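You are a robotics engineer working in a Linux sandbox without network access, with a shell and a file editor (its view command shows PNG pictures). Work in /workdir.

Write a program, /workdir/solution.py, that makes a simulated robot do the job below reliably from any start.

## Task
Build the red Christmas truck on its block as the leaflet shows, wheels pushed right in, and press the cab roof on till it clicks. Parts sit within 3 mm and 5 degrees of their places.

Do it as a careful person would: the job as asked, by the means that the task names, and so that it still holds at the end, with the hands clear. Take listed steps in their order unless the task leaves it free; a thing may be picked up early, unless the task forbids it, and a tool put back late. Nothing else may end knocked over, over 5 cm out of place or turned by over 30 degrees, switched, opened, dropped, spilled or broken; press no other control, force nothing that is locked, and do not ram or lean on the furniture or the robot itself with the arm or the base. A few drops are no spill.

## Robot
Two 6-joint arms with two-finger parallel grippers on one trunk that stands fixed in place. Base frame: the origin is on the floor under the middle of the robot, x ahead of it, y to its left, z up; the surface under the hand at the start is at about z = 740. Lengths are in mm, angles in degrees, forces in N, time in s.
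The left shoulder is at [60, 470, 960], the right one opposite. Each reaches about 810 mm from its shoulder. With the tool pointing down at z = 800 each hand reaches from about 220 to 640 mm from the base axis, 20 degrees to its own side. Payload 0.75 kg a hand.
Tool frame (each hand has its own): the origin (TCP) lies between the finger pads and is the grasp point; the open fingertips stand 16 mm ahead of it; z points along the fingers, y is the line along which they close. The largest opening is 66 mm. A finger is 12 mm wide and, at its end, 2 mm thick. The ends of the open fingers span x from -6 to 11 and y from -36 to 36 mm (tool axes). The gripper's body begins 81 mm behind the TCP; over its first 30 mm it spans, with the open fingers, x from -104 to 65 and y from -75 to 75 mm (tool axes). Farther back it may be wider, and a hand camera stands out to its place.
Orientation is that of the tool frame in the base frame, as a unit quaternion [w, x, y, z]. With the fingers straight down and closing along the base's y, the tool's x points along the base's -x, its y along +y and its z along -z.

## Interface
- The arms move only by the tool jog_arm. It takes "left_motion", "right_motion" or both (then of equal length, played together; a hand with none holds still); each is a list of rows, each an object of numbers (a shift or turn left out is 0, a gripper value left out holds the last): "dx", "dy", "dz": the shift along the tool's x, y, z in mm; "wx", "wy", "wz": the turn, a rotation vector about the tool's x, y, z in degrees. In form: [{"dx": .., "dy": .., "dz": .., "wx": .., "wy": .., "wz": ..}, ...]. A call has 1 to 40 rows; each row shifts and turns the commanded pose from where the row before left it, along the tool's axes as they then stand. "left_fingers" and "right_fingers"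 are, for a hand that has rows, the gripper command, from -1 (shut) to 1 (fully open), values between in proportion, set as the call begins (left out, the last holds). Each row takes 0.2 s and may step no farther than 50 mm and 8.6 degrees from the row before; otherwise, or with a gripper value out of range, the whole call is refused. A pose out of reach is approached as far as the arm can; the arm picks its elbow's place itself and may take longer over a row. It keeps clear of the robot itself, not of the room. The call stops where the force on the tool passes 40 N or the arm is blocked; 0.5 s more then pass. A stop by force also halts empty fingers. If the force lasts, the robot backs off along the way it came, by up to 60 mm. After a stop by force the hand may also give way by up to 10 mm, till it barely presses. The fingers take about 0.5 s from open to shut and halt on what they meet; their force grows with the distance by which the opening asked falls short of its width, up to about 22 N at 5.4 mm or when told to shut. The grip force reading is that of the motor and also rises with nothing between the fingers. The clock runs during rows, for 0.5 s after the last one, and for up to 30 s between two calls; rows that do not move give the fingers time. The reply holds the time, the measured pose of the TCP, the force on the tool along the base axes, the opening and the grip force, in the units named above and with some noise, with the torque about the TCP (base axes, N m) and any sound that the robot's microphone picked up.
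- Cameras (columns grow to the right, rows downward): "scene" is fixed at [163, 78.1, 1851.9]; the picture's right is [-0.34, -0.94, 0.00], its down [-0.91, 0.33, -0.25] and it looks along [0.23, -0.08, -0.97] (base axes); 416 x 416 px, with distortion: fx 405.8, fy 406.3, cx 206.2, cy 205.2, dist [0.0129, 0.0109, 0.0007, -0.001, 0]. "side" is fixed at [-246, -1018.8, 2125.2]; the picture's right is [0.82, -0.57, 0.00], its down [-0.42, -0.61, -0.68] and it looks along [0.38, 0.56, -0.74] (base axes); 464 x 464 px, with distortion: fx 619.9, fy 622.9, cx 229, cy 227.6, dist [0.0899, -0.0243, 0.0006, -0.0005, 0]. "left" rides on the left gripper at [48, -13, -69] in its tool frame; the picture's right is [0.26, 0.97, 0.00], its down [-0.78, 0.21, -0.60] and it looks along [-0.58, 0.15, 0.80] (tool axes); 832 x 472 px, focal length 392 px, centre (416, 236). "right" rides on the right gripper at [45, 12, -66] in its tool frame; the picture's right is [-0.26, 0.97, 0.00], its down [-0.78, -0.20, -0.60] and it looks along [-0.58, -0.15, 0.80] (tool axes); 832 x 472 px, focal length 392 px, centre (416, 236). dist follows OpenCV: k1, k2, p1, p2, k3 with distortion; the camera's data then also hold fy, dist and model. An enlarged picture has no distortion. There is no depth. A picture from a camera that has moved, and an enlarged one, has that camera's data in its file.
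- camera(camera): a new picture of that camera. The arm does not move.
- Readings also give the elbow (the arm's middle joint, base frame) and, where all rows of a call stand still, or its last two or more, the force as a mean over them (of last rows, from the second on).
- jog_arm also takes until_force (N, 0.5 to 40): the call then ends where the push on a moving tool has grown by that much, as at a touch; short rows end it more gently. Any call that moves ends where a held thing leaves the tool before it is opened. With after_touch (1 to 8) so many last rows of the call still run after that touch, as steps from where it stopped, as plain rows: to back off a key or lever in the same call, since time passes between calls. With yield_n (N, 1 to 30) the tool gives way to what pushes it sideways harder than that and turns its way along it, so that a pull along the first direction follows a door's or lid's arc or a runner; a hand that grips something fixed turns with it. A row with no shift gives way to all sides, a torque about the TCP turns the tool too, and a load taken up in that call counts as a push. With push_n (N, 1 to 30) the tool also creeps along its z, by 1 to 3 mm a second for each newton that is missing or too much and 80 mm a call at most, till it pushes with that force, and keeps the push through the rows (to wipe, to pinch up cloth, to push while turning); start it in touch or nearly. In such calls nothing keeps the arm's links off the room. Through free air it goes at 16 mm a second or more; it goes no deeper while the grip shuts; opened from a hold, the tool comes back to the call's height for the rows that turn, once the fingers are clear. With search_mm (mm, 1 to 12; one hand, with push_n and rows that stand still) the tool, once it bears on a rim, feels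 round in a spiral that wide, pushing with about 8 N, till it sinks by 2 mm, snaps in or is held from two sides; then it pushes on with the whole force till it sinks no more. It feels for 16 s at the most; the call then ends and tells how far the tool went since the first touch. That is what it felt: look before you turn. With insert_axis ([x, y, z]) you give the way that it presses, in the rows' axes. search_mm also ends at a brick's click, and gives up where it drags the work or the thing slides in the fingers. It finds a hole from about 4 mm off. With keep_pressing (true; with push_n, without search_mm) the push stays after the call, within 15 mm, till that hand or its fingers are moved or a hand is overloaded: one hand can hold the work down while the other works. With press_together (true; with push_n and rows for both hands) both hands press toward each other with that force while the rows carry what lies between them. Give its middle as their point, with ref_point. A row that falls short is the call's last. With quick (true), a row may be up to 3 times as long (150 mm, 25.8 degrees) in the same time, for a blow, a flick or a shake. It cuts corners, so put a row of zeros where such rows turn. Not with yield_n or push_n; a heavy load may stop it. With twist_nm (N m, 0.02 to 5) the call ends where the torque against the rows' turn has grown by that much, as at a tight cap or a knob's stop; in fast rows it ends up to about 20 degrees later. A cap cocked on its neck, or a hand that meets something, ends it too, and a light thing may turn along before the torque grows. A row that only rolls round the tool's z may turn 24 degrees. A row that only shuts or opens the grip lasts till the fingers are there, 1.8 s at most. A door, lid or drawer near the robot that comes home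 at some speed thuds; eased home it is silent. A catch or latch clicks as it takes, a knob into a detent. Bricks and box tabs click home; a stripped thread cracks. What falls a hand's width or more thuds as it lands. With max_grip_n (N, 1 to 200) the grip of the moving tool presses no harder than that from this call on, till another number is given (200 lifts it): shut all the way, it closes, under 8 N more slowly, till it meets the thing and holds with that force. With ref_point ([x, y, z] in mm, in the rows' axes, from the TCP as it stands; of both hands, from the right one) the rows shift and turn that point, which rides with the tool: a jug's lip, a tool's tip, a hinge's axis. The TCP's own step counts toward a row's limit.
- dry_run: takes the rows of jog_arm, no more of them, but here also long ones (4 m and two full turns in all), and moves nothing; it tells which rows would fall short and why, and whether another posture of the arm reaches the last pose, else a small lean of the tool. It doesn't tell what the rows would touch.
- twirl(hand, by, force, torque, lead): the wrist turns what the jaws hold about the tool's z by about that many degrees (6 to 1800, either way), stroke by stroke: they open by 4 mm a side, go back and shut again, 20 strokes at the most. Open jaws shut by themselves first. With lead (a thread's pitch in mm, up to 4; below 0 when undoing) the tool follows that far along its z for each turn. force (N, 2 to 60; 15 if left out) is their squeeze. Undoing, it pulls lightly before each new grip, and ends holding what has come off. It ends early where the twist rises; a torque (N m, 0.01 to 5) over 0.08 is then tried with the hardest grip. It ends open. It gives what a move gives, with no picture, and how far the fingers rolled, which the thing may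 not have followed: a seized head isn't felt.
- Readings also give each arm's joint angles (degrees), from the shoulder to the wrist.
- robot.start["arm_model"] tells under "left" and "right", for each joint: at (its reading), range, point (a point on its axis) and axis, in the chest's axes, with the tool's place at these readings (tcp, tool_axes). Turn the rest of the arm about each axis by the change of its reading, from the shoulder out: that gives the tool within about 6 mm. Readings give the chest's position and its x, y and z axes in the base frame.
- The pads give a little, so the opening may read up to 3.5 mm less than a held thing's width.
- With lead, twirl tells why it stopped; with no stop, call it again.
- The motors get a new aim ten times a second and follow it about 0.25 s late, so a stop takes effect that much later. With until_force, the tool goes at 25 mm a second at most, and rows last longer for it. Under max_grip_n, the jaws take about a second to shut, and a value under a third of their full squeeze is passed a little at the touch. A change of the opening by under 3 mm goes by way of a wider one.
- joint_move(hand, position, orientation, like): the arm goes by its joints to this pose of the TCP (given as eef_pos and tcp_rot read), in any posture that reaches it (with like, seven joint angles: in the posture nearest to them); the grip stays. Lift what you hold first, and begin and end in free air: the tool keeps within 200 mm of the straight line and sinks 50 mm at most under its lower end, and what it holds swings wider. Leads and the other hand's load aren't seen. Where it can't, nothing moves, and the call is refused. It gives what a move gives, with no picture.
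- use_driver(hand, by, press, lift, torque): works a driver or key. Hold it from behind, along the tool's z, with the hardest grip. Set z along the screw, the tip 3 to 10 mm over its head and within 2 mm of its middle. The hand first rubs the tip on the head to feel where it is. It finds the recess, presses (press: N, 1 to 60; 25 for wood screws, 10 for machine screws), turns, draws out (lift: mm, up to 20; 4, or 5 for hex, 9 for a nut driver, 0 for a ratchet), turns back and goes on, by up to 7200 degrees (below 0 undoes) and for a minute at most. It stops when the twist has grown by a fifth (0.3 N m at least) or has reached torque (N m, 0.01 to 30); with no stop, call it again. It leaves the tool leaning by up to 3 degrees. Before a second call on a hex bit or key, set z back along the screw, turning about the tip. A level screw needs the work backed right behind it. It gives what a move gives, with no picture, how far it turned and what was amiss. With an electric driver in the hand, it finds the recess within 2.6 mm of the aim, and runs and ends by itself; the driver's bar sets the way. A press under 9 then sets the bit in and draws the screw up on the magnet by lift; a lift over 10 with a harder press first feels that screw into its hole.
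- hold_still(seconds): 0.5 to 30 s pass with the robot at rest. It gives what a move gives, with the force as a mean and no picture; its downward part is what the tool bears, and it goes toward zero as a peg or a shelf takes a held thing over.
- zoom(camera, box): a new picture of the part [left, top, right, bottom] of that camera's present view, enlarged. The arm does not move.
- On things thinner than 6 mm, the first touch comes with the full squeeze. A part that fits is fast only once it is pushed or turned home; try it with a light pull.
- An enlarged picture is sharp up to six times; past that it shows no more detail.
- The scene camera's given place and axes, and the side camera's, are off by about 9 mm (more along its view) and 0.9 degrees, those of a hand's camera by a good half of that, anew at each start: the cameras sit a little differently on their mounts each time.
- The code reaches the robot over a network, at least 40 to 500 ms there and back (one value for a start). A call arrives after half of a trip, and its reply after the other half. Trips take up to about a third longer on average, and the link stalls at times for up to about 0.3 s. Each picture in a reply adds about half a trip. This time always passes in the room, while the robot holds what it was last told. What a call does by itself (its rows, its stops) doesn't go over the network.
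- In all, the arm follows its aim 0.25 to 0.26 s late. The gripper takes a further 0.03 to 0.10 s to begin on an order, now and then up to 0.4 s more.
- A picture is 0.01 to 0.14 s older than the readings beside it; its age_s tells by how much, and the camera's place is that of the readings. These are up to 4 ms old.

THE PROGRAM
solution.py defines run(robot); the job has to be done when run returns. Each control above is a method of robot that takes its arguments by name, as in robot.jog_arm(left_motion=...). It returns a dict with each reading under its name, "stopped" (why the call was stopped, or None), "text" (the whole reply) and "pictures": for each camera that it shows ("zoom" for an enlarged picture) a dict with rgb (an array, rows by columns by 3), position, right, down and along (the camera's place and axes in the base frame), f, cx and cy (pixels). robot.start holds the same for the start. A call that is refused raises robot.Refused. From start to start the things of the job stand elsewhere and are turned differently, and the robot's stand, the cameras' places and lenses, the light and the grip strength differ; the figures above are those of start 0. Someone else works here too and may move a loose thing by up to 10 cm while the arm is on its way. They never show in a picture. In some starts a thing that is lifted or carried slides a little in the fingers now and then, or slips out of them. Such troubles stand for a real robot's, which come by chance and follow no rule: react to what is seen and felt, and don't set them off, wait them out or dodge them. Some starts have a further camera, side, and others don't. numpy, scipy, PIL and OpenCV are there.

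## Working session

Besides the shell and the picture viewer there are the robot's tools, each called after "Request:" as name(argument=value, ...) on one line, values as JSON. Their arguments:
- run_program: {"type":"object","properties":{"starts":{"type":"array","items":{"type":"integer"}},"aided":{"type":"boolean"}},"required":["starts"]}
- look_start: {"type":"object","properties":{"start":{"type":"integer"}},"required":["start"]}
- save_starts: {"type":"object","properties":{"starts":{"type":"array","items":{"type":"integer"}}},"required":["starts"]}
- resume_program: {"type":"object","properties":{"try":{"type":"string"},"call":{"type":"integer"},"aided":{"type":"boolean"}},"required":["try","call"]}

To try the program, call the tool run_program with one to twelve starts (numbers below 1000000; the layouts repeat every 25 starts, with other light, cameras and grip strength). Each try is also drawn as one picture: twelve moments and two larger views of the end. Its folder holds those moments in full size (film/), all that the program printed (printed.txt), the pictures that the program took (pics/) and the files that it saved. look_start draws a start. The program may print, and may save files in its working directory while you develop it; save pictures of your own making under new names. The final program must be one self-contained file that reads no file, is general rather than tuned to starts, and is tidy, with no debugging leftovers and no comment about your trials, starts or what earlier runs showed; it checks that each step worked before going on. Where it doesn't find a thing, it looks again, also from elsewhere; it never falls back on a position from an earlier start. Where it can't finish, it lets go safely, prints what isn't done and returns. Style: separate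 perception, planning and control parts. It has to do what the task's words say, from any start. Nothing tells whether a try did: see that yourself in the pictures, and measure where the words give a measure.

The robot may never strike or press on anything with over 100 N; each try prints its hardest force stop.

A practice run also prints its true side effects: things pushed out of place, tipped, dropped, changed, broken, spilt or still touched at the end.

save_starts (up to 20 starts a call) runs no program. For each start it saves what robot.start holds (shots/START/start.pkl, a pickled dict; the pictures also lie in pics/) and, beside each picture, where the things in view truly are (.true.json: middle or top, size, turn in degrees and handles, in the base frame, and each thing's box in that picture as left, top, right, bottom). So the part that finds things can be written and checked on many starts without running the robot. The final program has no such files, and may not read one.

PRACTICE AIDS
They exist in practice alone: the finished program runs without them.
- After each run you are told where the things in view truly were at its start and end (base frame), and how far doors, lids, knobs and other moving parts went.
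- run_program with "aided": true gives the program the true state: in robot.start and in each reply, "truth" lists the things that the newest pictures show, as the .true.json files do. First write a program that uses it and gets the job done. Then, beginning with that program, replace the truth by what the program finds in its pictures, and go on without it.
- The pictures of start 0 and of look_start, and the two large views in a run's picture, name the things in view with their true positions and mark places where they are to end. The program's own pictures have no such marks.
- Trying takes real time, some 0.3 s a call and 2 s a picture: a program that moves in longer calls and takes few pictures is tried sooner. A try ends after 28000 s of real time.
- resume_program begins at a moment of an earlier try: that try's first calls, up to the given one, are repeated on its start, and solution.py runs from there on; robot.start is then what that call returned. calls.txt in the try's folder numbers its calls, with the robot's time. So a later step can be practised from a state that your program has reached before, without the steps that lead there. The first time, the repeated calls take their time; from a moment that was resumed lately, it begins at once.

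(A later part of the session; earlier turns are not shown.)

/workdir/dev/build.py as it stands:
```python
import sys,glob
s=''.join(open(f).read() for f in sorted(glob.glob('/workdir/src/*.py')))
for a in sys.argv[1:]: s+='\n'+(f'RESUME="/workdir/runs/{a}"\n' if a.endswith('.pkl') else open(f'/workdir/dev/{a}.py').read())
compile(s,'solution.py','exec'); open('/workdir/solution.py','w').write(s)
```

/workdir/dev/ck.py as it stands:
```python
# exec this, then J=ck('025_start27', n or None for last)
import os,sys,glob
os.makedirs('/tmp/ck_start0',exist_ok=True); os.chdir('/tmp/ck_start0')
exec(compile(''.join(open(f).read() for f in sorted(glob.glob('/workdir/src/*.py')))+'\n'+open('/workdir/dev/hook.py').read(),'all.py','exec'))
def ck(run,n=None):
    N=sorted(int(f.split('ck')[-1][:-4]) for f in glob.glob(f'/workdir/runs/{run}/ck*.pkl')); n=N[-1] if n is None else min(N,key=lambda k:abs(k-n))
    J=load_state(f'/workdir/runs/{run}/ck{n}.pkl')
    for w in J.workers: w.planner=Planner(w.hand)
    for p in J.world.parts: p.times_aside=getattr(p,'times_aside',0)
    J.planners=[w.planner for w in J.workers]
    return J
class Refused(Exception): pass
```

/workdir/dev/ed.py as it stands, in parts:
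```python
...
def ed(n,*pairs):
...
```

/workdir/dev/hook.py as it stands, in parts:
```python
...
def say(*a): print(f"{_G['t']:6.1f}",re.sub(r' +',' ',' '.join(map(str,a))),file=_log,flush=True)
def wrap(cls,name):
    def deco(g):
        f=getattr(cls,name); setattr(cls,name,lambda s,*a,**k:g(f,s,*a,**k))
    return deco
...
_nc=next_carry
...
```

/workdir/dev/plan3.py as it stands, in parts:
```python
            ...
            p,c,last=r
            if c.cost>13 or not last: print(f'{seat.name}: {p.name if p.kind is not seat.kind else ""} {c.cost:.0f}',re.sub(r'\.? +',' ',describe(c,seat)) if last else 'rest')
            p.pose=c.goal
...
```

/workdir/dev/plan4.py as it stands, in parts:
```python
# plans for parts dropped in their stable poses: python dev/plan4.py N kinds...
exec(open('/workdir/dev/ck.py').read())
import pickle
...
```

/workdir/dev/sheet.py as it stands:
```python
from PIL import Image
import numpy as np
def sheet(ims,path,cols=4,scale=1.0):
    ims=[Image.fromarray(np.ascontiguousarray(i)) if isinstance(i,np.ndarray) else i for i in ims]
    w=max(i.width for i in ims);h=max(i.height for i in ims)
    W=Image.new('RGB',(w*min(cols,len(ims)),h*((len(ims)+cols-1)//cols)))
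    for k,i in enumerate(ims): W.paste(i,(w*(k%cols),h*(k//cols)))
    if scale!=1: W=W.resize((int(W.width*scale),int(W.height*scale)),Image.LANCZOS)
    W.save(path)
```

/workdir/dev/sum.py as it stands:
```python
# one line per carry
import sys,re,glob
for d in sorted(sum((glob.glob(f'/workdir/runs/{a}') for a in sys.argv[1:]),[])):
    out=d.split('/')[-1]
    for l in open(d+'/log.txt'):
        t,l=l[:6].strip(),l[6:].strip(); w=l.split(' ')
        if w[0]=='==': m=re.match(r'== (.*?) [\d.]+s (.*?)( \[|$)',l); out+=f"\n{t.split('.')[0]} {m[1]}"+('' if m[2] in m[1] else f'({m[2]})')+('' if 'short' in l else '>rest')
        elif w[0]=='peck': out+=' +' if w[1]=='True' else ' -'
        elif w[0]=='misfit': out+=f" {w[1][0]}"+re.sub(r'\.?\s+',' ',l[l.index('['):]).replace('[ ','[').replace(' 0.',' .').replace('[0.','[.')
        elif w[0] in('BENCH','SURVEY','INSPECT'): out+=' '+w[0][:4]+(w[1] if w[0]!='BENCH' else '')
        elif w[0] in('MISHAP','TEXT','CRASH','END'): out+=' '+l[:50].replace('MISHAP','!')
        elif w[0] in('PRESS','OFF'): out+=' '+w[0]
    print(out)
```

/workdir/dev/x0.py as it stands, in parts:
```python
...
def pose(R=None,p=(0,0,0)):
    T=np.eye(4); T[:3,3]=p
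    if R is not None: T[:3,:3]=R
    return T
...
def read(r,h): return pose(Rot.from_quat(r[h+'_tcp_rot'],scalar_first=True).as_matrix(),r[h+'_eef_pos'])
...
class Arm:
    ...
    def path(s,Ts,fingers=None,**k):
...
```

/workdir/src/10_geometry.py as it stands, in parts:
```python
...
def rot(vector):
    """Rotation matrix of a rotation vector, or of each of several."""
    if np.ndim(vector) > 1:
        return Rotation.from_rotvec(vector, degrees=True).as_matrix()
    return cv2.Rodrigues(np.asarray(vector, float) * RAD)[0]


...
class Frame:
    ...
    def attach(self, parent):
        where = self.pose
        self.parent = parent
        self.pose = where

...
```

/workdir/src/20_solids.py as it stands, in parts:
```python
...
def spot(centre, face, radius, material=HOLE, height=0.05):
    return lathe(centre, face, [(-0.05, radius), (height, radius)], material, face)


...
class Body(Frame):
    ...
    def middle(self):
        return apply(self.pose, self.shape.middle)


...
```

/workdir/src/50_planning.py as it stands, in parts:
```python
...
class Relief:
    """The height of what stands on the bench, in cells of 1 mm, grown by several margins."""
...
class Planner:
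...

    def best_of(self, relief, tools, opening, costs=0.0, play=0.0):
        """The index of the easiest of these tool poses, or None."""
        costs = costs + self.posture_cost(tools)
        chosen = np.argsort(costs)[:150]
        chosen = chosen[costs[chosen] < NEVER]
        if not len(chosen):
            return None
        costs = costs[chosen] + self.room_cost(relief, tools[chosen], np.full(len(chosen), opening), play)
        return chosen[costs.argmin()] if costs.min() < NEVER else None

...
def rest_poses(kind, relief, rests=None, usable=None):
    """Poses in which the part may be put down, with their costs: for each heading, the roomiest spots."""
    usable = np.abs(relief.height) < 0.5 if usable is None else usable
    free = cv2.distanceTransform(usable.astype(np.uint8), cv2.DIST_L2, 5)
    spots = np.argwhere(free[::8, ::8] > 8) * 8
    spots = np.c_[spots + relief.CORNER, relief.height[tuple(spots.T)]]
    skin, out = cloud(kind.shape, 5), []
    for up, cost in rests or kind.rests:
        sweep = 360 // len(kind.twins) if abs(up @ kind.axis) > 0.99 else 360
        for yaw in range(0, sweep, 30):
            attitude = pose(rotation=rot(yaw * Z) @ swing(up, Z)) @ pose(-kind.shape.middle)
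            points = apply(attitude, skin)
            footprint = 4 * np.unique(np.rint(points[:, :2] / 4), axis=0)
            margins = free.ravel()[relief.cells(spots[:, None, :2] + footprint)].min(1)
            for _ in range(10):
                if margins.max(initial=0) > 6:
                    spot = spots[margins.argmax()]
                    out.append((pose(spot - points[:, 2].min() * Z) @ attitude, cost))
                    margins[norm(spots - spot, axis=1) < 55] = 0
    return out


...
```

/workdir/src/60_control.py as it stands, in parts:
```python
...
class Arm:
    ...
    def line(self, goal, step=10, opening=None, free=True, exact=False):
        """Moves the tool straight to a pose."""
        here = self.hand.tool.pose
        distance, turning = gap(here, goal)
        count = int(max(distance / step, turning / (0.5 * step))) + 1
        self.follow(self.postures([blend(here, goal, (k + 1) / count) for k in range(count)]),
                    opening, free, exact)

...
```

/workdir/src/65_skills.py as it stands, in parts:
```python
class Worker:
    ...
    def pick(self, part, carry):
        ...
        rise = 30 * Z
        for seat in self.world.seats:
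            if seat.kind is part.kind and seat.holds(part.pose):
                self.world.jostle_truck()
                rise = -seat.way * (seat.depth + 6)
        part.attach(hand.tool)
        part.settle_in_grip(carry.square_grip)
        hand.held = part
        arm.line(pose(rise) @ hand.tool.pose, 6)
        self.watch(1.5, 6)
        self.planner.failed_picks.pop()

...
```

```bash
cd /workdir; python dev/sum.py 040_start194 | cut -c1-200; sed -n 143,368p runs/040_start194/log.txt | grep "==\|BENCH\|SURVEY\|put_down\|OFF" | cut -c1-170; python - <<'EOF'
import sys,glob
sys.path.insert(0,'dev')
from sheet import sheet
from PIL import Image
F=[f for f in sorted(glob.glob('runs/040_start194/L*.jpg')) if 75<int(f.split('/L')[1][:3])<196 and ('view' in f or 'put_down' in f)]
print([f.split('/L')[1][:3] for f in F])
sheet([Image.open(f) for f in F],'/tmp/a.png',5,0.36)
EOF
```

```text
040_start194 SURVL1
10 front left wheel + c[.8 .6 1.5]
110 front right wheel + c[.8 .4 1.5] INSPL23 BENC BENC SURVL28
283 rear right wheel + c[.6 .3 2.2]
370 rear left wheel + c[.3 .5 1.1]
438 cab + c[.2 .3 .4]
496 hood + c[-0.3 .7 .1] INSPL61
573 roof TEXT ['stopped in row 13 (right hand): the held th ! the right arm was stopped: stopped in row 1 BENC SURVL65
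608 roof ! the roof lies otherwise than it seemed
632 roof TEXT ['heard: snap'] + c[.6 .1 .9]
696 grille ! the grille is held so that it won't go in
741 grille + c[1.4 .2 .7]
817 left bed side + c[-0.3 .5 .3]
902 right bed side + c[-0.1 .2 .3]
982 tailgate + c[.1 .4 1 ]
1080 rear tree + c[.7 .3 .1]
1172 front tree + c[.4 0 .2] INSPL141 INSPL145
1291 left stake rail OFF + c[.3 .2 .2]
1383 right stake rail>rest
1436 right stake rail>rest BENC SURVL166 INSPL170
1502 right stake rail>rest
1551 right stake rail>rest
1591 right stake rail + c[-0.1 .2 .1] c[.7 1.2 1.4] c[1.3 1.4 1.4] PRESS c[1 .4 1.7] c[10.1 8.2 16.3] ! the hood doesn't sit right
1718 hood + c[-0.3 .5 .4] c[.5 .2 .4] c[.8 .3 .2] c[-0.3 .4 .2] c[.1 1 .8] c[.3 .7 .1] c[.4 .6 .1] c[.3 .3 .2] c[1.1 1 1.3] PRESS c[.7 .2 1.3] c[.7 1.5 1 ] c[-0.3 .5 .4] c[.2 .2 .1] BENC BENC SURVL232
 696.0 == grille 0.5s grille [-25. 245. 25.] cost 13 l w46 tilt0 gaze36 skew0 spare26 at[ 0. 0. 38.] short5/0
 741.7  L81 put_down b0.83 t0.2 c0.00/2.6 True 0.81/0.6 [ 0.8 -0.6 -0. -0.2 -0.3 0.1]
 741.7 == grille 0.3s grille [-147. 252. 22.] cost 13 l w46 tilt0 gaze36 skew0 spare26 at[ 0. 0. 38.] short5/0
 817.7 == left bed side 0.1s bed side [ 63. 146. 17.] cost 5 l w14 tilt15 gaze22 skew0 spare13 at[ 0. 0. 30.] short0/0
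 902.9 == right bed side 0.1s bed side [ 114. -141. 17.] cost 9 r w14 tilt15 gaze22 skew0 spare15 at[ 0. 0. 30.] short0/0
 982.7 == tailgate 0.2s tailgate [ 46. 260. 24.] cost 7 l w6 tilt40 gaze6 skew5 spare11 at[ 0. 0. 39.] short0/0
1080.6 == rear tree 0.1s tree [ 94. -293. 51.] cost 2 r w25 tilt30 gaze10 skew30 spare21 at[ 2. 1. 70.] short0/0
1172.2 == front tree 0.1s tree [291. 272. 41.] cost 5 l w25 tilt40 gaze9 skew15 spare17 at[-1. -3. 70.] short0/0
1291.6 == left stake rail 0.1s stake rail [101. 194. 26.] cost 1 l w6 tilt15 gaze22 skew0 spare20 at[26. 0. 24.] short0/0
1327.4  OFF 9.070301460061833 [-51.1 58.6 32.7 12.2 79.7 128.4] [-51.3 58.2 31.9 12.1 79.8 128.7] [9.6, -11.9, 3.1]
1383.5 == right stake rail 0.8s stake rail [ 307. -318. -3.] cost 31 r w10 tilt30 gaze10 skew0 spare24 at[42. 4. 3.]
1436.9  L160 put_down b0.79 t0.0 c0.00/0.4 True 0.60/0.8 [-0.4 -0.5 -0.5 1.7 0.3 -1.1]
1436.9 == right stake rail 1.0s stake rail [ -66. -227. 6.] cost 18 r w10 tilt55 gaze21 skew0 spare34 at[42. -5. 31.]
1476.5  L165 put_down b0.68 t0.4 c0.57/0.4 True 0.53/0.9 [ 8.6 6. -1.1 18.1 -7.7 -3.5]
1483.0 BENCH [-0.2 -0.3 0. ] [0. 0. 0.] [102.4 -0.6 0. ]
1483.0 SURVEY L166 1s lost [] new ['stake rail? [-86. -72. 22.] up[-0. -0.1 1. ] 0.67'] lacks []
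1502.0 == right stake rail 2.0s stake rail [-82. -76. 6.] cost 27 r w10 tilt30 gaze10 skew0 spare29 at[-42. 4. 3.]
1551.4  L175 put_down b0.83 t0.2 c0.00/1.1 True 0.66/1.0 [-0.7 -2.5 0.1 0.2 0.1 0.6]
1551.4 == right stake rail 1.0s stake rail [ -10. -252. 6.] cost 17 r w10 tilt55 gaze21 skew0 spare29 at[42. -5. 31.]
1591.1  L180 put_down b0.69 t0.5 c0.54/0.4 True 0.71/0.6 [ 0.1 -0.1 -0.6 0.1 0.1 -0.2]
1591.1 == right stake rail 0.1s stake rail [-25. -93. 22.] cost 1 r w6 tilt15 gaze22 skew0 spare22 at[-26. 0. 24.] short0/0
['081', '082', '087', '092', '096', '100', '107', '112', '117', '122', '127', '132', '137', '150', '155', '160', '165', '175', '180', '185', '190', '191', '192', '194', '195']
```

View /tmp/a.png

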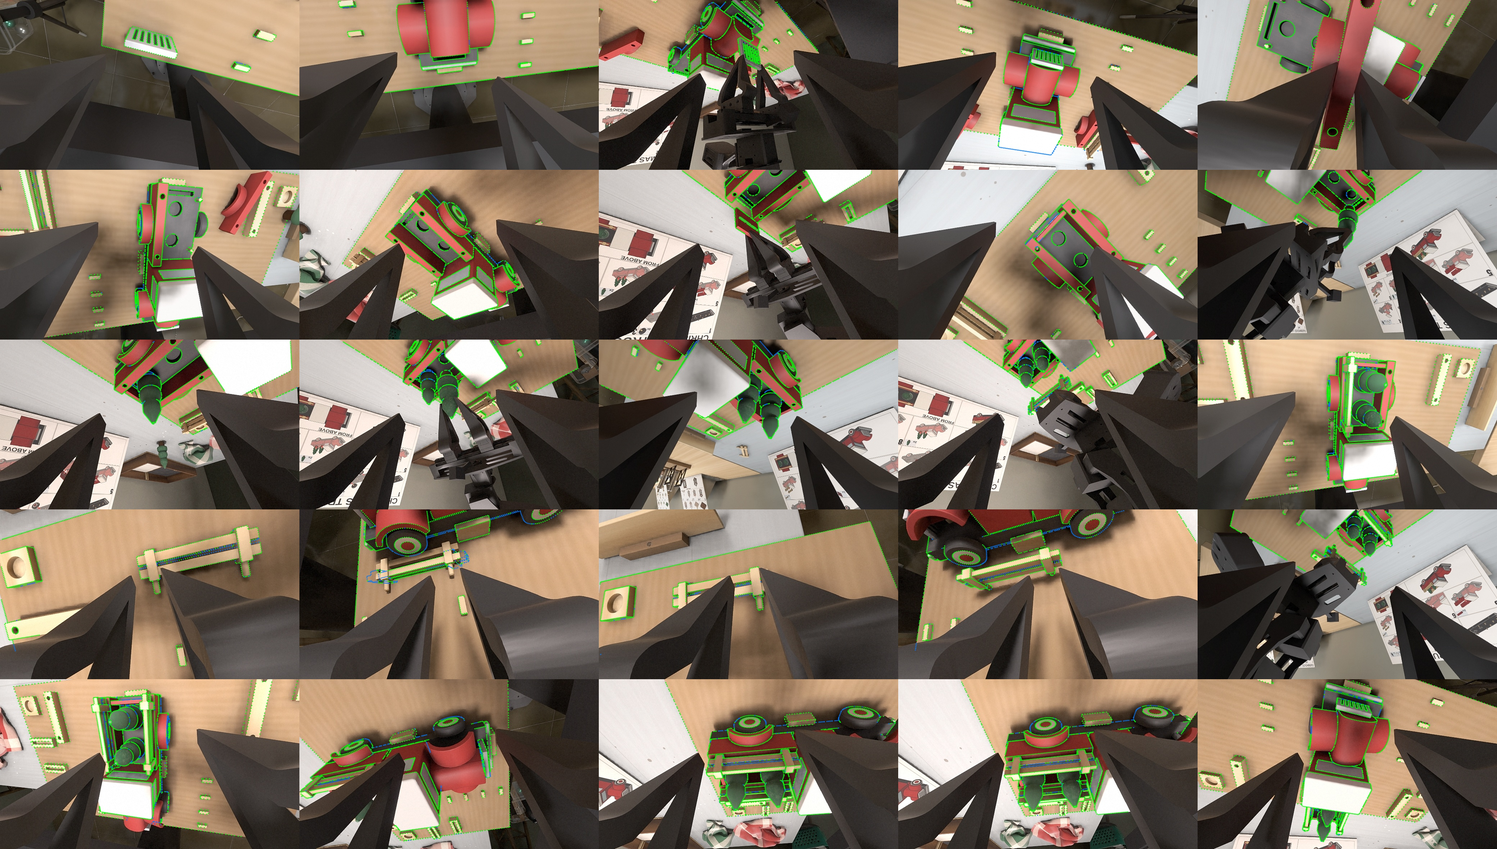

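```bash
cd /workdir; cat > /tmp/e3.py <<'EOF'
exec(open('/workdir/dev/ed.py').read())
ed('/workdir/src/50_planning.py','''    def best_of(self, relief''','''    def step_clear(self, relief):
        """The step that takes a part just gripped beside the truck out from under it, or None."""
        hand, (x, y, z) = self.hand, self.hand.held.middle
        if z > 30 or abs(x) > 160 or not 45 < abs(y) < 62 + hand.held.shape.radius:
            return None
        steps = np.outer(np.arange(0, 21, 4), np.sign(y) * Y) + 8 * Z
        room = self.room(relief, [pose(step) @ hand.tool.pose for step in steps], hand.opening, hand.held)
        best = np.minimum(room, 3).argmax()
        return steps[best] if best else None

    def best_of(self, relief''','''@ attitude, cost))
''','''@ attitude, cost + 3 * is_by_truck))
''','''                    spot = spots[margins.argmax()]
''','''                    spot = spots[margins.argmax()]
                    is_by_truck = np.abs(spot[1] + footprint[:, 1]).min() < 100
''')
ed('/workdir/src/65_skills.py','''        arm.line(pose(rise) @ hand.tool.pose, 6)
''','''        for step in (self.planner.step_clear(relief), rise):
            if step is not None:
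                arm.line(pose(step) @ hand.tool.pose, 6)
''')
EOF
python /tmp/e3.py
cat >> dev/hook.py <<'EOF'
@wrap(Planner,'step_clear')
def _(f,s,r):
    o=f(s,r)
    if o is not None: say('STEPCLEAR',s.hand.held.name,o)
    return o
EOF
cat > /tmp/t3.py <<'EOF'
exec(open('/workdir/dev/ck.py').read())
for run,ns in (('040_start194',(560,585,600,620,640,660)),('037_start170',(48,572,634,684))):
  for n in ns:
    J=ck(run,n); w=J.world
    seat=next(s for s in w.seats if not s.is_done and not s.part)
    r=_nc(J.planners,w,seat)
    if not r: print(run,n,None); continue
    part,c,last=r; R=Relief([b for b in w.things if b is not part]); h=c.hand; h.tool.pose=part.pose@c.pick_grip; h.opening=c.width; part.attach(h.tool); h.held=part
    print(run,n,part.name,part.middle.round(),f'{c.cost:.0f}',c.goal[:3,3],c.goal[2,:3],last,J.planners[w.hands.index(h)].step_clear(R))
EOF
(python /tmp/t3.py > /tmp/t3.txt 2>&1 &); python dev/build.py hook truthsurvey; python dev/fake.py 9 2>&1 | tail -2; grep -c MISHAP /tmp/fake_start9/log.txt; python dev/build.py hook truthsurvey short; python dev/fake.py 21 2>&1 | tail -8;  grep "NUDGE" /tmp/fake_start21/log.txt; cat /tmp/t3.txt; cat dev/truthsurvey.py | head -20
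```

```text
1486.3 END cpu 23 MB 194

0
  File "/workdir/solution.py", line 2017, in __init__
    self.eye = view.camera.pose[:3, 3]
               ^^^^^^^^^^^
AttributeError: 'NoneType' object has no attribute 'camera'

58
 417.2 END cpu 13 MB 187

  22.4 NUDGE wheel [ 11. -134. 23.] up[0. 0. 1.] 0.00 right [ 27.6 -105.2 12. ] [-29.5 -51.1 0. ]
  65.1 NUDGE roof [-144. -250. 7.] up[0. 0. 1.] 0.00 right [-187.4 -275.1 6.3] [44.2 25.5 0. ]
 108.8 NUDGE bed side [ 75. 130. 17.] up[0. 0. 1.] 0.00 left [113.3 140.3 12. ] [-29.9 -8. 0. ]
 155.0 NUDGE stake rail [ 145. -317. 13.] up[0. 0. 1.] 0.00 right [ 198. -317. 3.] [-51. 0. 0.]
 202.8 NUDGE tree [-26. 179. 50.] up[0. 0. 1.] 0.00 left [-50. 172.6 12. ] [29.9 8. 0. ]
 242.3 NUDGE hood [-135. 279. 19.] up[0. 0. 1.] 0.00 left [-167.5 311.5 12. ] [ 36.1 -36.1 0. ]
 288.7 NUDGE cab [ -5. -252. 40.] up[0. 0. 1.] 0.00 right [ 13.7 -284.3 12. ] [-25.5 44.2 0. ]
 334.4 NUDGE wheel [-135. 124. 23.] up[0. 0. 1.] 0.00 left [-147.2 111.8 12. ] [36.1 36.1 0. ]
 378.3 NUDGE stake rail [131. 272. 22.] up[0. 0. 1.] 0.00 left [146.7 281.1 12. ] [-33.8 -19.5 0. ]
040_start194 560 stake rail [ 307. -318.   -3.] 31 [ -66.  -218.2    5.8] [0. 1. 0.] False None
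040_start194 585 stake rail [ -66. -227.    6.] 18 [  -2. -180.   12.] [-0.  0.  1.] False None
040_start194 600 None
040_start194 620 stake rail [ -10. -252.    6.] 17 [  -2. -180.   12.] [-0.  0.  1.] False None
040_start194 640 stake rail [-25. -93.  22.] 1 [ 71.2 -37.   68.2] [-0.  0.  1.] True None
040_start194 660 stake rail [-25. -93.  22.] 1 [ 71.2 -37.   68.2] [-0.  0.  1.] True None
037_start170 48 bed side [-11. -70.  17.] 9 [  36.9 -240.     0. ] [-0.  0.  1.] False None
037_start170 572 wheel [-135. -124.   23.] 9 [ 71.1 -43.8  27. ] [0. 0. 1.] True None
037_start170 634 wheel [-135. -124.   23.] 9 [ 71.1 -43.8  27. ] [0. 0. 1.] True None
037_start170 684 wheel [-135. -124.   23.] 9 [ 71.1 -43.8  27. ] [0. 0. 1.] True None
class Surveyor:
    def __init__(s,robot,world): s.robot,s.world=robot,world; s.n=0
    def find_board(s): s.K=fill(s.world,truth_of(int(os.getcwd().split('start')[-1]))); s.survey(); return True
    def survey(s):
        W=s.world; W.needs_survey=False; s.n+=1
        for p in W.loose: p.loosen(1.5,.5,1,2)
        if s.n>1: say('SURVEY')
```

```bash
cd /workdir; cat > /tmp/t3.py <<'EOF'
exec(open('/workdir/dev/ck.py').read())
J=ck('040_start194',620); w=J.world
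seat=next(s for s in w.seats if not s.is_done and not s.part); p=next(p for p in w.loose if p.kind is RAIL)
p.pose=pose((-82,-76,6),rot(-90*X))@pose(-p.shape.middle)
part,c,last=_nc(J.planners,w,seat); R=Relief([b for b in w.things if b is not part]); h=c.hand; h.tool.pose=part.pose@c.pick_grip; h.opening=c.width; part.attach(h.tool); h.held=part
print(part.name,part.middle.round(),f'{c.cost:.0f}',J.planners[w.hands.index(h)].step_clear(R))
EOF
python /tmp/t3.py; python dev/build.py hook short; mkdir -p bak/041; cp src/*.py bak/041
```

```text
stake rail [-82. -76.   6.] 28 [ 0. -8.  8.]
```

Request:
run_program(starts=[172,187,199,130,126,21,23], aided=true)

```text
start 172: the program ran to its end; ended at 649 s after 313 calls; force stops 0; side effects: none; picture: runs/041_start172/film.png
truly, at the start (base frame, mm): truck wheel middle [290.0, 174.0, 771.0], turned 180.0 degrees; truck wheel middle [370.0, 174.0, 771.0], turned 180.0 degrees; bed side middle [542.0, 213.0, 766.0], turned -172.0 degrees; stake rail middle [599.0, 86.0, 771.0], turned 89.0 degrees; little fir tree middle [422.0, 234.0, 799.0], turned 13.0 degrees; truck wheel middle [259.0, -123.0, 771.0], turned 109.0 degrees; truck wheel middle [388.0, -90.0, 771.0], turned -88.0 degrees; bed side middle [567.0, -50.0, 766.0], turned 33.0 degrees; stake rail middle [514.0, -275.0, 752.0], turned -6.0 degrees; little fir tree middle [298.0, -185.0, 799.0], turned -3.0 degrees; truck hood middle [310.0, 286.0, 768.0], turned 0.0 degrees; truck cab middle [378.0, -219.0, 789.0], turned -103.0 degrees; radiator grille middle [400.0, 295.0, 773.0], turned 0.0 degrees; tailgate middle [470.0, 310.0, 773.0], turned 0.0 degrees; cab roof middle [259.0, -274.0, 753.0], turned 178.0 degrees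; truck chassis middle [422.0, 50.0, 781.0], turned 0.0 degrees
truly, at the end (base frame, mm): truck wheel middle [498.0, 86.0, 775.0], turned 179.0 degrees; truck wheel middle [344.0, 92.0, 775.0], turned 178.0 degrees; bed side middle [542.0, 213.0, 766.0], turned -172.0 degrees; stake rail middle [599.0, 86.0, 771.0], turned 89.0 degrees; little fir tree middle [422.0, 234.0, 799.0], turned 13.0 degrees; truck wheel middle [495.0, 9.0, 775.0], turned -4.0 degrees; truck wheel middle [341.0, 14.0, 775.0], turned -3.0 degrees; bed side middle [567.0, -50.0, 766.0], turned 33.0 degrees; stake rail middle [514.0, -275.0, 752.0], turned -6.0 degrees; little fir tree middle [298.0, -185.0, 799.0], turned -3.0 degrees; truck hood middle [343.0, 53.0, 804.0], turned -3.0 degrees; truck cab middle [408.0, 51.0, 825.0], turned 177.0 degrees; radiator grille middle [400.0, 295.0, 773.0], turned 0.0 degrees; tailgate middle [470.0, 310.0, 773.0], turned 0.0 degrees; cab roof middle [408.0, 51.0, 864.0], turned -3.0 degrees; cross panel middle [397.0, -765.0, 804.0], turned -90.0 degrees

start 187: the program ran to its end; ended at 364 s after 173 calls; force stops 0; side effects: none; picture: runs/041_start187/film.png
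truly, at the start (base frame, mm): truck wheel middle [268.0, 175.0, 771.0], turned -15.0 degrees; truck wheel middle [431.0, 178.0, 771.0], turned 20.0 degrees; bed side middle [521.0, 166.0, 766.0], turned -124.0 degrees; stake rail middle [606.0, 100.0, 762.0], turned -91.0 degrees; little fir tree middle [520.0, 346.0, 799.0], turned -83.0 degrees; truck wheel middle [238.0, -70.0, 762.0], turned -82.0 degrees; truck wheel middle [370.0, -74.0, 771.0], turned 0.0 degrees; bed side middle [474.0, -70.0, 766.0], turned 137.0 degrees; stake rail middle [578.0, -70.0, 771.0], turned 99.0 degrees; little fir tree middle [556.0, -247.0, 799.0], turned -10.0 degrees; truck hood middle [318.0, 302.0, 768.0], turned -44.0 degrees; truck cab middle [431.0, -233.0, 789.0], turned -55.0 degrees; radiator grille middle [400.0, 295.0, 773.0], turned 0.0 degrees; tailgate middle [470.0, 310.0, 773.0], turned 0.0 degrees; cab roof middle [290.0, -190.0, 756.0], turned 0.0 degrees; truck chassis middle [422.0, 50.0, 781.0], turned 0.0 degrees
truly, at the end (base frame, mm): truck wheel middle [342.0, 88.0, 775.0], turned 180.0 degrees; truck wheel middle [496.0, 89.0, 775.0], turned -180.0 degrees; bed side middle [335.0, 230.0, 766.0], turned 30.0 degrees; stake rail middle [606.0, 100.0, 762.0], turned -91.0 degrees; little fir tree middle [520.0, 346.0, 799.0], turned -83.0 degrees; truck wheel middle [497.0, 12.0, 775.0], turned 1.0 degrees; truck wheel middle [342.0, 11.0, 775.0], turned 0.0 degrees; bed side middle [474.0, -70.0, 766.0], turned 137.0 degrees; stake rail middle [578.0, -70.0, 771.0], turned 99.0 degrees; little fir tree middle [556.0, -247.0, 799.0], turned -10.0 degrees; truck hood middle [318.0, 302.0, 768.0], turned -44.0 degrees; truck cab middle [431.0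, -233.0, 789.0], turned -55.0 degrees; radiator grille middle [400.0, 295.0, 773.0], turned 0.0 degrees; tailgate middle [470.0, 310.0, 773.0], turned 0.0 degrees; cab roof middle [290.0, -190.0, 756.0], turned 0.0 degrees; cross panel middle [397.0, -765.0, 804.0], turned -90.0 degrees

start 199: the program ran to its end; ended at 1033 s after 382 calls; force stops 0; side effects: truck wheel0 on the floor; picture: runs/041_start199/film.png
truly, at the start (base frame, mm): truck wheel middle [335.0, 117.0, 771.0], turned 13.0 degrees; truck wheel middle [435.0, 104.0, 771.0], turned -34.0 degrees; bed side middle [614.0, 156.0, 766.0], turned -178.0 degrees; stake rail middle [675.0, 321.0, 749.0], turned 1.0 degrees; little fir tree middle [575.0, 290.0, 799.0], turned 143.0 degrees; truck wheel middle [340.0, -124.0, 771.0], turned 0.0 degrees; truck wheel middle [428.0, -104.0, 771.0], turned -109.0 degrees; bed side middle [550.0, -130.0, 766.0], turned 0.0 degrees; stake rail middle [529.0, -263.0, 771.0], turned 118.0 degrees; little fir tree middle [649.0, -334.0, 790.0], turned -160.0 degrees; truck hood middle [360.0, 236.0, 768.0], turned 0.0 degrees; truck cab middle [454.0, -202.0, 789.0], turned 179.0 degrees; radiator grille middle [450.0, 245.0, 773.0], turned 0.0 degrees; tailgate middle [520.0, 260.0, 773.0], turned 0.0 degrees; cab roof middle [315.0, -228.0, 756.0], turned 48.0 degrees; truck chassis middle [472.0, 0.0, 781.0], turned 0.0 degrees
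truly, at the end (base frame, mm): truck wheel middle [842.0, 1433.0, 14.0], turned 9.0 degrees; truck wheel middle [344.0, 39.0, 775.0], turned -178.0 degrees; bed side middle [567.0, 156.0, 766.0], turned -178.0 degrees; stake rail middle [675.0, 320.0, 746.0], turned 1.0 degrees; little fir tree middle [527.0, 290.0, 799.0], turned 142.0 degrees; truck wheel middle [499.0, -38.0, 775.0], turned 0.0 degrees; truck wheel middle [345.0, -39.0, 775.0], turned 0.0 degrees; bed side middle [504.0, -129.0, 766.0], turned 0.0 degrees; stake rail middle [483.0, -263.0, 771.0], turned 118.0 degrees; little fir tree middle [649.0, -334.0, 790.0], turned -160.0 degrees; truck hood middle [313.0, 236.0, 768.0], turned 0.0 degrees; truck cab middle [409.0, -202.0, 789.0], turned -180.0 degrees; radiator grille middle [402.0, 245.0, 773.0], turned -1.0 degrees; tailgate middle [472.0, 260.0, 773.0], turned 0.0 degrees; cab roof middle [270.0, -229.0, 756.0], turned 48.0 degrees; cross panel middle [447.0, -815.0, 804.0], turned -90.0 degrees
At the rear left wheel: no wheel can be brought to its place.
At the rear left wheel: no wheel can be brought to its place.
At the rear left wheel: the wheel is no longer where it was.

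start 130: the program ran to its end; ended at 353 s after 189 calls; force stops 0; side effects: none; picture: runs/041_start130/film.png
truly, at the start (base frame, mm): truck wheel middle [297.0, 186.0, 771.0], turned -129.0 degrees; truck wheel middle [469.0, 185.0, 771.0], turned -76.0 degrees; bed side middle [567.0, 173.0, 766.0], turned 3.0 degrees; stake rail middle [525.0, 295.0, 775.0], turned 0.0 degrees; little fir tree middle [555.0, 238.0, 799.0], turned 70.0 degrees; truck wheel middle [290.0, -24.0, 771.0], turned 0.0 degrees; truck wheel middle [348.0, -24.0, 771.0], turned -87.0 degrees; bed side middle [500.0, -30.0, 766.0], turned 0.0 degrees; stake rail middle [480.0, -109.0, 771.0], turned -53.0 degrees; little fir tree middle [387.0, -194.0, 799.0], turned 165.0 degrees; truck hood middle [315.0, 322.0, 768.0], turned -27.0 degrees; truck cab middle [381.0, -97.0, 789.0], turned -79.0 degrees; radiator grille middle [400.0, 345.0, 773.0], turned 0.0 degrees; tailgate middle [470.0, 360.0, 773.0], turned 0.0 degrees; cab roof middle [290.0, -140.0, 756.0], turned 0.0 degrees; truck chassis middle [422.0, 100.0, 781.0], turned 0.0 degrees
truly, at the end (base frame, mm): truck wheel middle [297.0, 186.0, 771.0], turned -129.0 degrees; truck wheel middle [469.0, 185.0, 771.0], turned -76.0 degrees; bed side middle [567.0, 173.0, 766.0], turned 3.0 degrees; stake rail middle [525.0, 295.0, 775.0], turned 0.0 degrees; little fir tree middle [555.0, 238.0, 799.0], turned 70.0 degrees; truck wheel middle [290.0, -24.0, 771.0], turned 0.0 degrees; truck wheel middle [348.0, -24.0, 771.0], turned -87.0 degrees; bed side middle [500.0, -30.0, 766.0], turned 0.0 degrees; stake rail middle [480.0, -109.0, 771.0], turned -53.0 degrees; little fir tree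 middle [387.0, -194.0, 799.0], turned 165.0 degrees; truck hood middle [344.0, 101.0, 804.0], turned 0.0 degrees; truck cab middle [409.0, 101.0, 825.0], turned 0.0 degrees; radiator grille middle [400.0, 345.0, 773.0], turned 0.0 degrees; tailgate middle [470.0, 360.0, 773.0], turned 0.0 degrees; cab roof middle [290.0, -140.0, 756.0], turned 0.0 degrees; cross panel middle [397.0, -715.0, 804.0], turned -90.0 degrees
At the cab: the right arm was stopped: stopped in row 9 (right hand): the held thing left the tool; the commanded pose is now the measured one.

start 126: the program ran to its end; ended at 257 s after 140 calls; force stops 0; side effects: none; picture: runs/041_start126/film.png
truly, at the start (base frame, mm): truck wheel middle [312.0, 100.0, 771.0], turned 89.0 degrees; truck wheel middle [427.0, 83.0, 771.0], turned 114.0 degrees; bed side middle [546.0, 68.0, 766.0], turned -58.0 degrees; stake rail middle [525.0, 145.0, 775.0], turned 0.0 degrees; little fir tree middle [642.0, 243.0, 790.0], turned 95.0 degrees; truck wheel middle [290.0, -174.0, 771.0], turned 0.0 degrees; truck wheel middle [397.0, -195.0, 771.0], turned 116.0 degrees; bed side middle [500.0, -180.0, 766.0], turned 0.0 degrees; stake rail middle [597.0, -372.0, 762.0], turned 167.0 degrees; little fir tree middle [469.0, -296.0, 799.0], turned -169.0 degrees; truck hood middle [294.0, 203.0, 768.0], turned -164.0 degrees; truck cab middle [380.0, -290.0, 789.0], turned 0.0 degrees; radiator grille middle [400.0, 195.0, 773.0], turned 0.0 degrees; tailgate middle [470.0, 210.0, 773.0], turned 0.0 degrees; cab roof middle [290.0, -335.0, 756.0], turned -91.0 degrees; truck chassis middle [422.0, -50.0, 781.0], turned 0.0 degrees
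truly, at the end (base frame, mm): truck wheel middle [312.0, 100.0, 771.0], turned 89.0 degrees; truck wheel middle [427.0, 83.0, 771.0], turned 114.0 degrees; bed side middle [546.0, 68.0, 766.0], turned -58.0 degrees; stake rail middle [525.0, 145.0, 775.0], turned 0.0 degrees; little fir tree middle [642.0, 243.0, 790.0], turned 95.0 degrees; truck wheel middle [290.0, -174.0, 771.0], turned 0.0 degrees; truck wheel middle [397.0, -195.0, 771.0], turned 115.0 degrees; bed side middle [500.0, -180.0, 766.0], turned 0.0 degrees; stake rail middle [597.0, -372.0, 762.0], turned 167.0 degrees; little fir tree middle [469.0, -296.0, 799.0], turned -169.0 degrees; truck hood middle [343.0, -51.0, 804.0], turned 0.0 degrees; truck cab middle [407.0, -51.0, 825.0], turned 180.0 degrees; radiator grille middle [400.0, 195.0, 773.0], turned 0.0 degrees; tailgate middle [470.0, 210.0, 773.0], turned 0.0 degrees; cab roof middle [290.0, -335.0, 756.0], turned -91.0 degrees; red napkin middle [376.0, 425.0, 756.0], its own corners [[355.0, 524.0, 741.0], [283.0, 417.0, 745.0], [344.0, 330.0, 769.0], [477.0, 463.0, 741.0]], 35% lying open
At the mess: the left arm fell short of its goal.

start 21: the program ran to its end; ended at 537 s after 312 calls; force stops 0; side effects: none; picture: runs/041_start21/film.png
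truly, at the start (base frame, mm): truck wheel middle [340.0, 74.0, 771.0], turned -180.0 degrees; truck wheel middle [420.0, 74.0, 771.0], turned -180.0 degrees; bed side middle [550.0, 80.0, 766.0], turned -180.0 degrees; stake rail middle [606.0, 222.0, 771.0], turned -49.0 degrees; little fir tree middle [449.0, 129.0, 799.0], turned -81.0 degrees; truck wheel middle [340.0, -174.0, 771.0], turned 0.0 degrees; truck wheel middle [486.0, -184.0, 771.0], turned 143.0 degrees; bed side middle [602.0, -188.0, 766.0], turned -153.0 degrees; stake rail middle [620.0, -367.0, 762.0], turned -169.0 degrees; little fir tree middle [605.0, -315.0, 801.0], turned 0.0 degrees; truck hood middle [340.0, 229.0, 768.0], turned -23.0 degrees; truck cab middle [470.0, -302.0, 789.0], turned -42.0 degrees; radiator grille middle [450.0, 195.0, 773.0], turned 0.0 degrees; tailgate middle [520.0, 210.0, 773.0], turned 0.0 degrees; cab roof middle [331.0, -300.0, 756.0], turned 124.0 degrees; truck chassis middle [472.0, -50.0, 781.0], turned 0.0 degrees
truly, at the end (base frame, mm): truck wheel middle [340.0, 74.0, 771.0], turned 180.0 degrees; truck wheel middle [420.0, 74.0, 771.0], turned 180.0 degrees; bed side middle [547.0, 79.0, 766.0], turned 180.0 degrees; stake rail middle [606.0, 222.0, 771.0], turned -49.0 degrees; little fir tree middle [369.0, 131.0, 766.0], turned -93.0 degrees; truck wheel middle [383.0, -149.0, 767.0], turned 31.0 degrees; truck wheel middle [486.0, -184.0, 771.0], turned 143.0 degrees; bed side middle [602.0, -188.0, 766.0], turned -153.0 degrees; stake rail middle [616.0, -358.0, 752.0], turned -163.0 degrees; little fir tree middle [605.0, -315.0, 801.0], turned 0.0 degrees; truck hood middle [382.0, 216.0, 768.0], turned -20.0 degrees; truck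 cab middle [455.0, -286.0, 789.0], turned -49.0 degrees; radiator grille middle [450.0, 195.0, 773.0], turned 0.0 degrees; tailgate middle [520.0, 210.0, 773.0], turned 0.0 degrees; cab roof middle [364.0, -254.0, 756.0], turned 123.0 degrees; red napkin middle [426.0, 425.0, 756.0], its own corners [[405.0, 524.0, 741.0], [333.0, 417.0, 745.0], [394.0, 330.0, 769.0], [527.0, 463.0, 741.0]], 35% lying open

start 23: the program ran to its end; ended at 544 s after 241 calls; force stops 0; side effects: none; picture: runs/041_start23/film.png
truly, at the start (base frame, mm): truck wheel middle [290.0, 124.0, 771.0], turned -180.0 degrees; truck wheel middle [370.0, 124.0, 771.0], turned -180.0 degrees; bed side middle [486.0, 131.0, 766.0], turned 20.0 degrees; stake rail middle [525.0, 195.0, 775.0], turned 0.0 degrees; little fir tree middle [622.0, 271.0, 790.0], turned -11.0 degrees; truck wheel middle [297.0, -92.0, 771.0], turned -49.0 degrees; truck wheel middle [439.0, -89.0, 771.0], turned 113.0 degrees; bed side middle [546.0, -114.0, 766.0], turned -55.0 degrees; stake rail middle [525.0, -195.0, 775.0], turned 0.0 degrees; little fir tree middle [566.0, -300.0, 799.0], turned 19.0 degrees; truck hood middle [284.0, 244.0, 768.0], turned -95.0 degrees; truck cab middle [404.0, -269.0, 789.0], turned 33.0 degrees; radiator grille middle [400.0, 245.0, 773.0], turned 0.0 degrees; tailgate middle [470.0, 260.0, 773.0], turned 0.0 degrees; cab roof middle [258.0, -223.0, 756.0], turned 16.0 degrees; truck chassis middle [422.0, 0.0, 781.0], turned 0.0 degrees
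truly, at the end (base frame, mm): truck wheel middle [290.0, 124.0, 771.0], turned -180.0 degrees; truck wheel middle [359.0, 168.0, 770.0], turned -152.0 degrees; bed side middle [466.0, 132.0, 766.0], turned 15.0 degrees; stake rail middle [525.0, 195.0, 775.0], turned 0.0 degrees; little fir tree middle [628.0, 161.0, 757.0], turned 6.0 degrees; truck wheel middle [297.0, -92.0, 771.0], turned -49.0 degrees; truck wheel middle [439.0, -88.0, 771.0], turned 113.0 degrees; bed side middle [547.0, -113.0, 766.0], turned -55.0 degrees; stake rail middle [525.0, -195.0, 775.0], turned 0.0 degrees; little fir tree middle [566.0, -300.0, 799.0], turned 19.0 degrees; truck hood middle [310.0, 224.0, 768.0], turned -94.0 degrees; truck cab middle [426.0, -247.0, 789.0], turned 31.0 degrees; radiator grille middle [400.0, 245.0, 773.0], turned 0.0 degrees; tailgate middle [470.0, 260.0, 773.0], turned 0.0 degrees; cab roof middle [332.0, -219.0, 756.0], turned 8.0 degrees; red napkin middle [376.0, 475.0, 756.0], its own corners [[355.0, 574.0, 741.0], [283.0, 467.0, 745.0], [344.0, 380.0, 769.0], [477.0, 513.0, 741.0]], 35% lying open
```

```bash
cd /workdir; for s in 199 172 187 130 126; do echo "#### $s"; grep -E "==|MISHAP|NUDGE|MESS|SURVEY|INSPECT|TEXT|put_down|STEPCLEAR|OFF|CRASH|DRAG" runs/041_start$s/log.txt | head -22 | cut -c1-185; done
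```

```text
#### 199
   9.5 SURVEY L1 15s base[ 3 -11 -10.] stake rail 0.67 d[-1 0 3.] t95/97 y0; tree 0.59 d[-0 0 0.] t0/0 y0; wheel 0.75 d[-1 2 5.] t1/0 y-1; stake rail 0.72 d[ 7 -10 -4.] t177/0 y-0
   9.5 SURVEY L4 1s lost [] new [] lacks []
   9.5 == front left wheel 0.1s wheel [-40. 104. 23.] cost 4 l w46 tilt10 gaze27 skew0 spare29 at[ 0. -8. -3.] short2/0
 107.0 == front right wheel 0.1s wheel [ -48. -104. 23.] cost 3 r w46 tilt20 gaze18 skew0 spare30 at[ 0. -7. -3.] short2/0
 224.3 DRAG [-48.5 -0. -0. ] (array([-48. , -0.4, 0.4]), array([-0.3, -0.1, 0.3]), 6.9) (array([-46.8, -0.3, 0.5]), array([ 0.1, -0.1, 0.1]), 6.9)
 228.8  TEXT ['heard: thud']
 244.5 SURVEY L25 7s lost ['wheel [-140. 117. 23.] up[ 1. -0. 0.] 0.64'] new [] lacks ['wheel']
 244.5 == rear right wheel 0.1s wheel [-135. -125. 23.] cost 5 r w46 tilt20 gaze18 skew0 spare17 at[ 0. -7. -3.] short2/0
 370.9 INSPECT L40 2s wheel [121. 261. 24.] up[-0. 0. 1.] 0.00 -> wheel [121. 273. 31.] up[-0. 0.1 1. ] 0.13
 430.9 INSPECT L48 2s wheel [126. 149. 53.] up[-1. -0. -0.] 0.00 -> wheel [128. 152. 55.] up[-0.9 0.3 0.2] 0.07
 455.2 INSPECT L53 2s wheel [-184. -376. 19.] up[ 0.1 0.4 -0.9] 0.00 -> wheel [-190. -382. 7.] up[ 0.4 0.4 -0.9] 0.22
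 475.7 INSPECT L58 1s wheel [ 300. -229. 19.] up[-0.9 0.2 0.3] 0.22 -> wheel [ 321. -217. 18.] up[-0.1 0.2 1. ] 0.46
 475.7 == rear left wheel 0.0s None
 482.3 SURVEY L59 7s lost [] new [] lacks ['wheel']
 525.4 INSPECT L65 2s wheel [122. 260. 28.] up[ 0. -0. 1.] 0.00 -> wheel [121. 269. 31.] up[-0. 0.1 1. ] 0.14
 566.1 INSPECT L72 2s wheel [ 99. -255. 28.] up[-0.7 0.2 -0.6] 0.00 -> wheel [ 93. -259. 30.] up[-0.7 -0.3 -0.6] 0.12
 600.6 INSPECT L78 2s wheel [-194. -274. 18.] up[ 0.7 0.6 -0.3] 0.00 -> wheel [-194. -271. 10.] up[ 0.7 0.6 -0.4] 0.15
 622.3 INSPECT L83 2s wheel [ 307. -229. 15.] up[-0. 0. 1.] 0.25 -> wheel [ 319. -217. 14.] up[-0.1 0.1 1. ] 0.41
 622.3 == rear left wheel 0.0s None
 622.3 MISHAP no wheel can be brought to its place
 631.2 SURVEY L84 8s lost [] new [] lacks ['wheel']
 673.9 INSPECT L90 2s wheel [123. 258. 31.] up[-0. -0. 1.] 0.00 -> wheel [123. 266. 29.] up[0.1 0.2 1. ] 0.15
#### 172
  11.2 SURVEY L1 13s base[ 7 -1 5.] roof 0.83 d[-1 0 3.] t2/8 y-2
  11.2 SURVEY L4 1s lost [] new [] lacks []
  11.2 == front left wheel 0.1s wheel [-55. 124. 23.] cost 7 l w46 tilt0 gaze37 skew0 spare34 at[ 0. -8. -3.] short7/0
 115.1 == front right wheel 0.1s wheel [ -37. -140. 22.] cost 3 r w46 tilt20 gaze18 skew0 spare29 at[ 0. -7. -3.] short2/0
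 191.4 == rear right wheel 0.1s wheel [-166. -173. 22.] cost 9 r w46 tilt33 gaze9 skew15 spare19 at[ 1. -7. -3.] short2/0
 261.9 == rear left wheel 0.1s wheel [-135. 124. 22.] cost 4 l w46 tilt10 gaze27 skew0 spare20 at[ 0. -8. -3.] short2/0
 336.9 == cab 0.1s cab [ -47. -269. 40.] cost 1 r w56 tilt30 gaze11 skew0 spare25 at[-0. 0. 55.] short0/0
 451.1 == hood 0.1s hood [-115. 236. 19.] cost 1 l w50 tilt0 gaze37 skew0 spare34 at[-28. 0. 19.] short0/0
 507.1 == roof 0.1s roof [-166. -323. 6.] cost 11 r w57 tilt15 gaze23 skew0 spare18 at[0. 0. 8.] short0/0
 625.1  TEXT ['heard: snap']
#### 187
  11.4 SURVEY L1 13s base[-1 -0 -8.] wheel 0.74 d[ 1 -0 -4.] t1/0 y-0
  11.4 SURVEY L4 1s lost [] new [] lacks []
  11.4 == front left wheel 0.1s wheel [-157. 125. 22.] cost 5 l w46 tilt20 gaze17 skew0 spare24 at[ 0. -7. -3.] short2/0
  96.1 == front right wheel 0.1s wheel [ -55. -125. 22.] cost 4 r w46 tilt20 gaze17 skew0 spare29 at[ 0. -7. -3.] short2/0
 164.6 == rear right wheel 0.8s wheel [-187. -120. 15.] cost 13 r w46 tilt10 gaze46 skew0 spare35 at[ 0. -9. -3.]
 194.8  L25 put_down b0.75 t0.2 c0.71/0.4 True 0.81/1.4 [-0.6 0.2 -0.7 -0.1 0.2 -0.1]
 194.8 == rear right wheel 0.1s wheel [ -33. -204. 23.] cost 6 r w46 tilt30 gaze10 skew0 spare13 at[ 0. -7. -3.] short2/0
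 253.8 == rear left wheel 0.7s bed side [ 97. 116. 17.] cost 6 l w14 tilt0 gaze36 skew0 spare33 at[ 0. 0. 30.]
 298.5  L37 put_down b0.74 t0.3 c0.70/0.4 True 0.81/0.9 [-0.1 0.2 -0.2 0.1 -0.3 0.2]
 298.5 == rear left wheel 0.1s wheel [ 6. 127. 22.] cost 4 l w46 tilt10 gaze26 skew0 spare18 at[ 0. -8. -3.] short2/0
#### 130
  11.8 SURVEY L1 12s base[-3 8 -2.] stake rail 0.68 d[ 4 -4 -0.] t3/0 y-0; tree 0.61 d[ 2 -2 1.] t8/0 y0
  11.8 SURVEY L4 1s lost [] new [] lacks []
  11.8 MESS (1, 0, 0) 11 ['l w50 tilt70 gaze106 skew0 spare25 at[28. -0. 19.]']
  70.2  L10 put_down b0.76 t0.1 c0.00/0.4 True 0.79/0.8 [ 0.3 -0.1 -0.6 0.5 -0.5 0. ]
  75.7 SURVEY L11 1s lost [] new [] lacks []
  75.7 MESS (0, 0.05, -1) 20 ['l w50 tilt40 gaze77 skew0 spare26 at[10. 0. 7.]']
 111.6  L16 put_down b0.65 t0.3 c0.77/0.5 True 0.73/0.6 [ 0.2 -1.1 0.3 -1.8 -0.2 0.3]
 118.5 SURVEY L17 1s lost [] new [] lacks []
 118.5 == cab 0.1s cab [ -44. -196. 39.] cost 3 r w56 tilt45 gaze12 skew0 spare20 at[ 0. 0. 55.] short0/0
 152.3  TEXT ['stopped in row 9 (right hand): the held thing left the tool; the commanded pose is now the measured one']
 152.3 MISHAP the right arm was stopped: stopped in row 9 (right hand): the held thing left the tool; the commanded pose is now the measured one
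 162.3 SURVEY L22 2s lost [] new ['cab? [ -47. -203. 40.] up[ 0. 0. -1.] 0.70'] lacks []
 176.0 INSPECT L26 4s cab [ -47. -204. 32.] up[-0. -0. -1.] 0.64 -> cab [ -47. -204. 41.] up[-0. 0. 1.] 0.82
 176.0 == cab 0.1s cab [ -47. -204. 41.] cost 3 r w56 tilt45 gaze12 skew0 spare20 at[ 0. 0. 55.] short0/0
 251.7 == hood 0.6s hood [-99. 205. 18.] cost 22 l w50 tilt55 gaze21 skew0 spare27 at[10. 0. 7.]
 285.7  L38 put_down b0.79 t0.2 c0.00/0.4 True 0.78/0.5 [ 0. -0.1 0.7 -0. 0.1 -0. ]
 285.7 == hood 0.0s hood [-107. 261. 35.] cost 6 l w50 tilt40 gaze76 skew0 spare36 at[-28. 0. 19.] short0/0
#### 126
  12.0 SURVEY L1 12s base[ 1 -2 12.] 
  12.0 SURVEY L4 1s lost [] new [] lacks []
  12.0 MESS (1, 0, 0) 6 ['l w50 tilt50 gaze16 skew0 spare26 at[28. -0. 19.]']
  71.7  L10 put_down b0.77 t0.3 c0.00/0.5 True 0.76/0.6 [-0.7 -0.2 -0.2 0.3 -0.2 -0.3]
  78.5 SURVEY L11 1s lost [] new [] lacks []
  78.5 MESS (0, 0.05, -1) 14 ['l w50 tilt50 gaze18 skew0 spare17 at[10. 0. 7.]']
  89.0  OFF 15.950701553001647 [-23.6 36.8 103.8 -53.7 54.3 134.5] [-23. 34.8 103.7 -53.9 56.1 131.6] [-5.1, 9.5, 28.1]
  91.6  OFF 15.94918464652045 [-23.6 36.8 103.8 -53.7 54.3 134.5] [-22.9 34.9 103.8 -54.6 55.9 131.7] [-8.7, 10.0, 28.8]
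  94.3  OFF 16.153719987065205 [-23.6 36.8 103.8 -53.7 54.3 134.5] [-22.9 34.9 103.8 -54.9 55.7 131.5] [-10.6, 9.3, 27.3]
  94.3 MISHAP the left arm fell short of its goal
 103.7 SURVEY L12 2s lost ['hood [-105. 212. 35.] up[1. 0. 0.] 0.76'] new ['hood? [-105. 254. 34.] up[-1. -0. 0.] 0.74'] lacks []
 103.7 == cab 0.1s cab [ -45. -240. 39.] cost 0 r w56 tilt0 gaze36 skew0 spare25 at[ 0. 0. 55.] short0/0
 193.2 INSPECT L25 4s hood [-104. 254. 35.] up[-1. -0. 0.] 0.71 -> hood [-104. 254. 34.] up[-1. 0. 0.] 0.74
 193.2 == hood 0.0s hood [-104. 254. 34.] cost 5 l w50 tilt30 gaze66 skew0 spare22 at[-28. 0. 19.] short0/0
```

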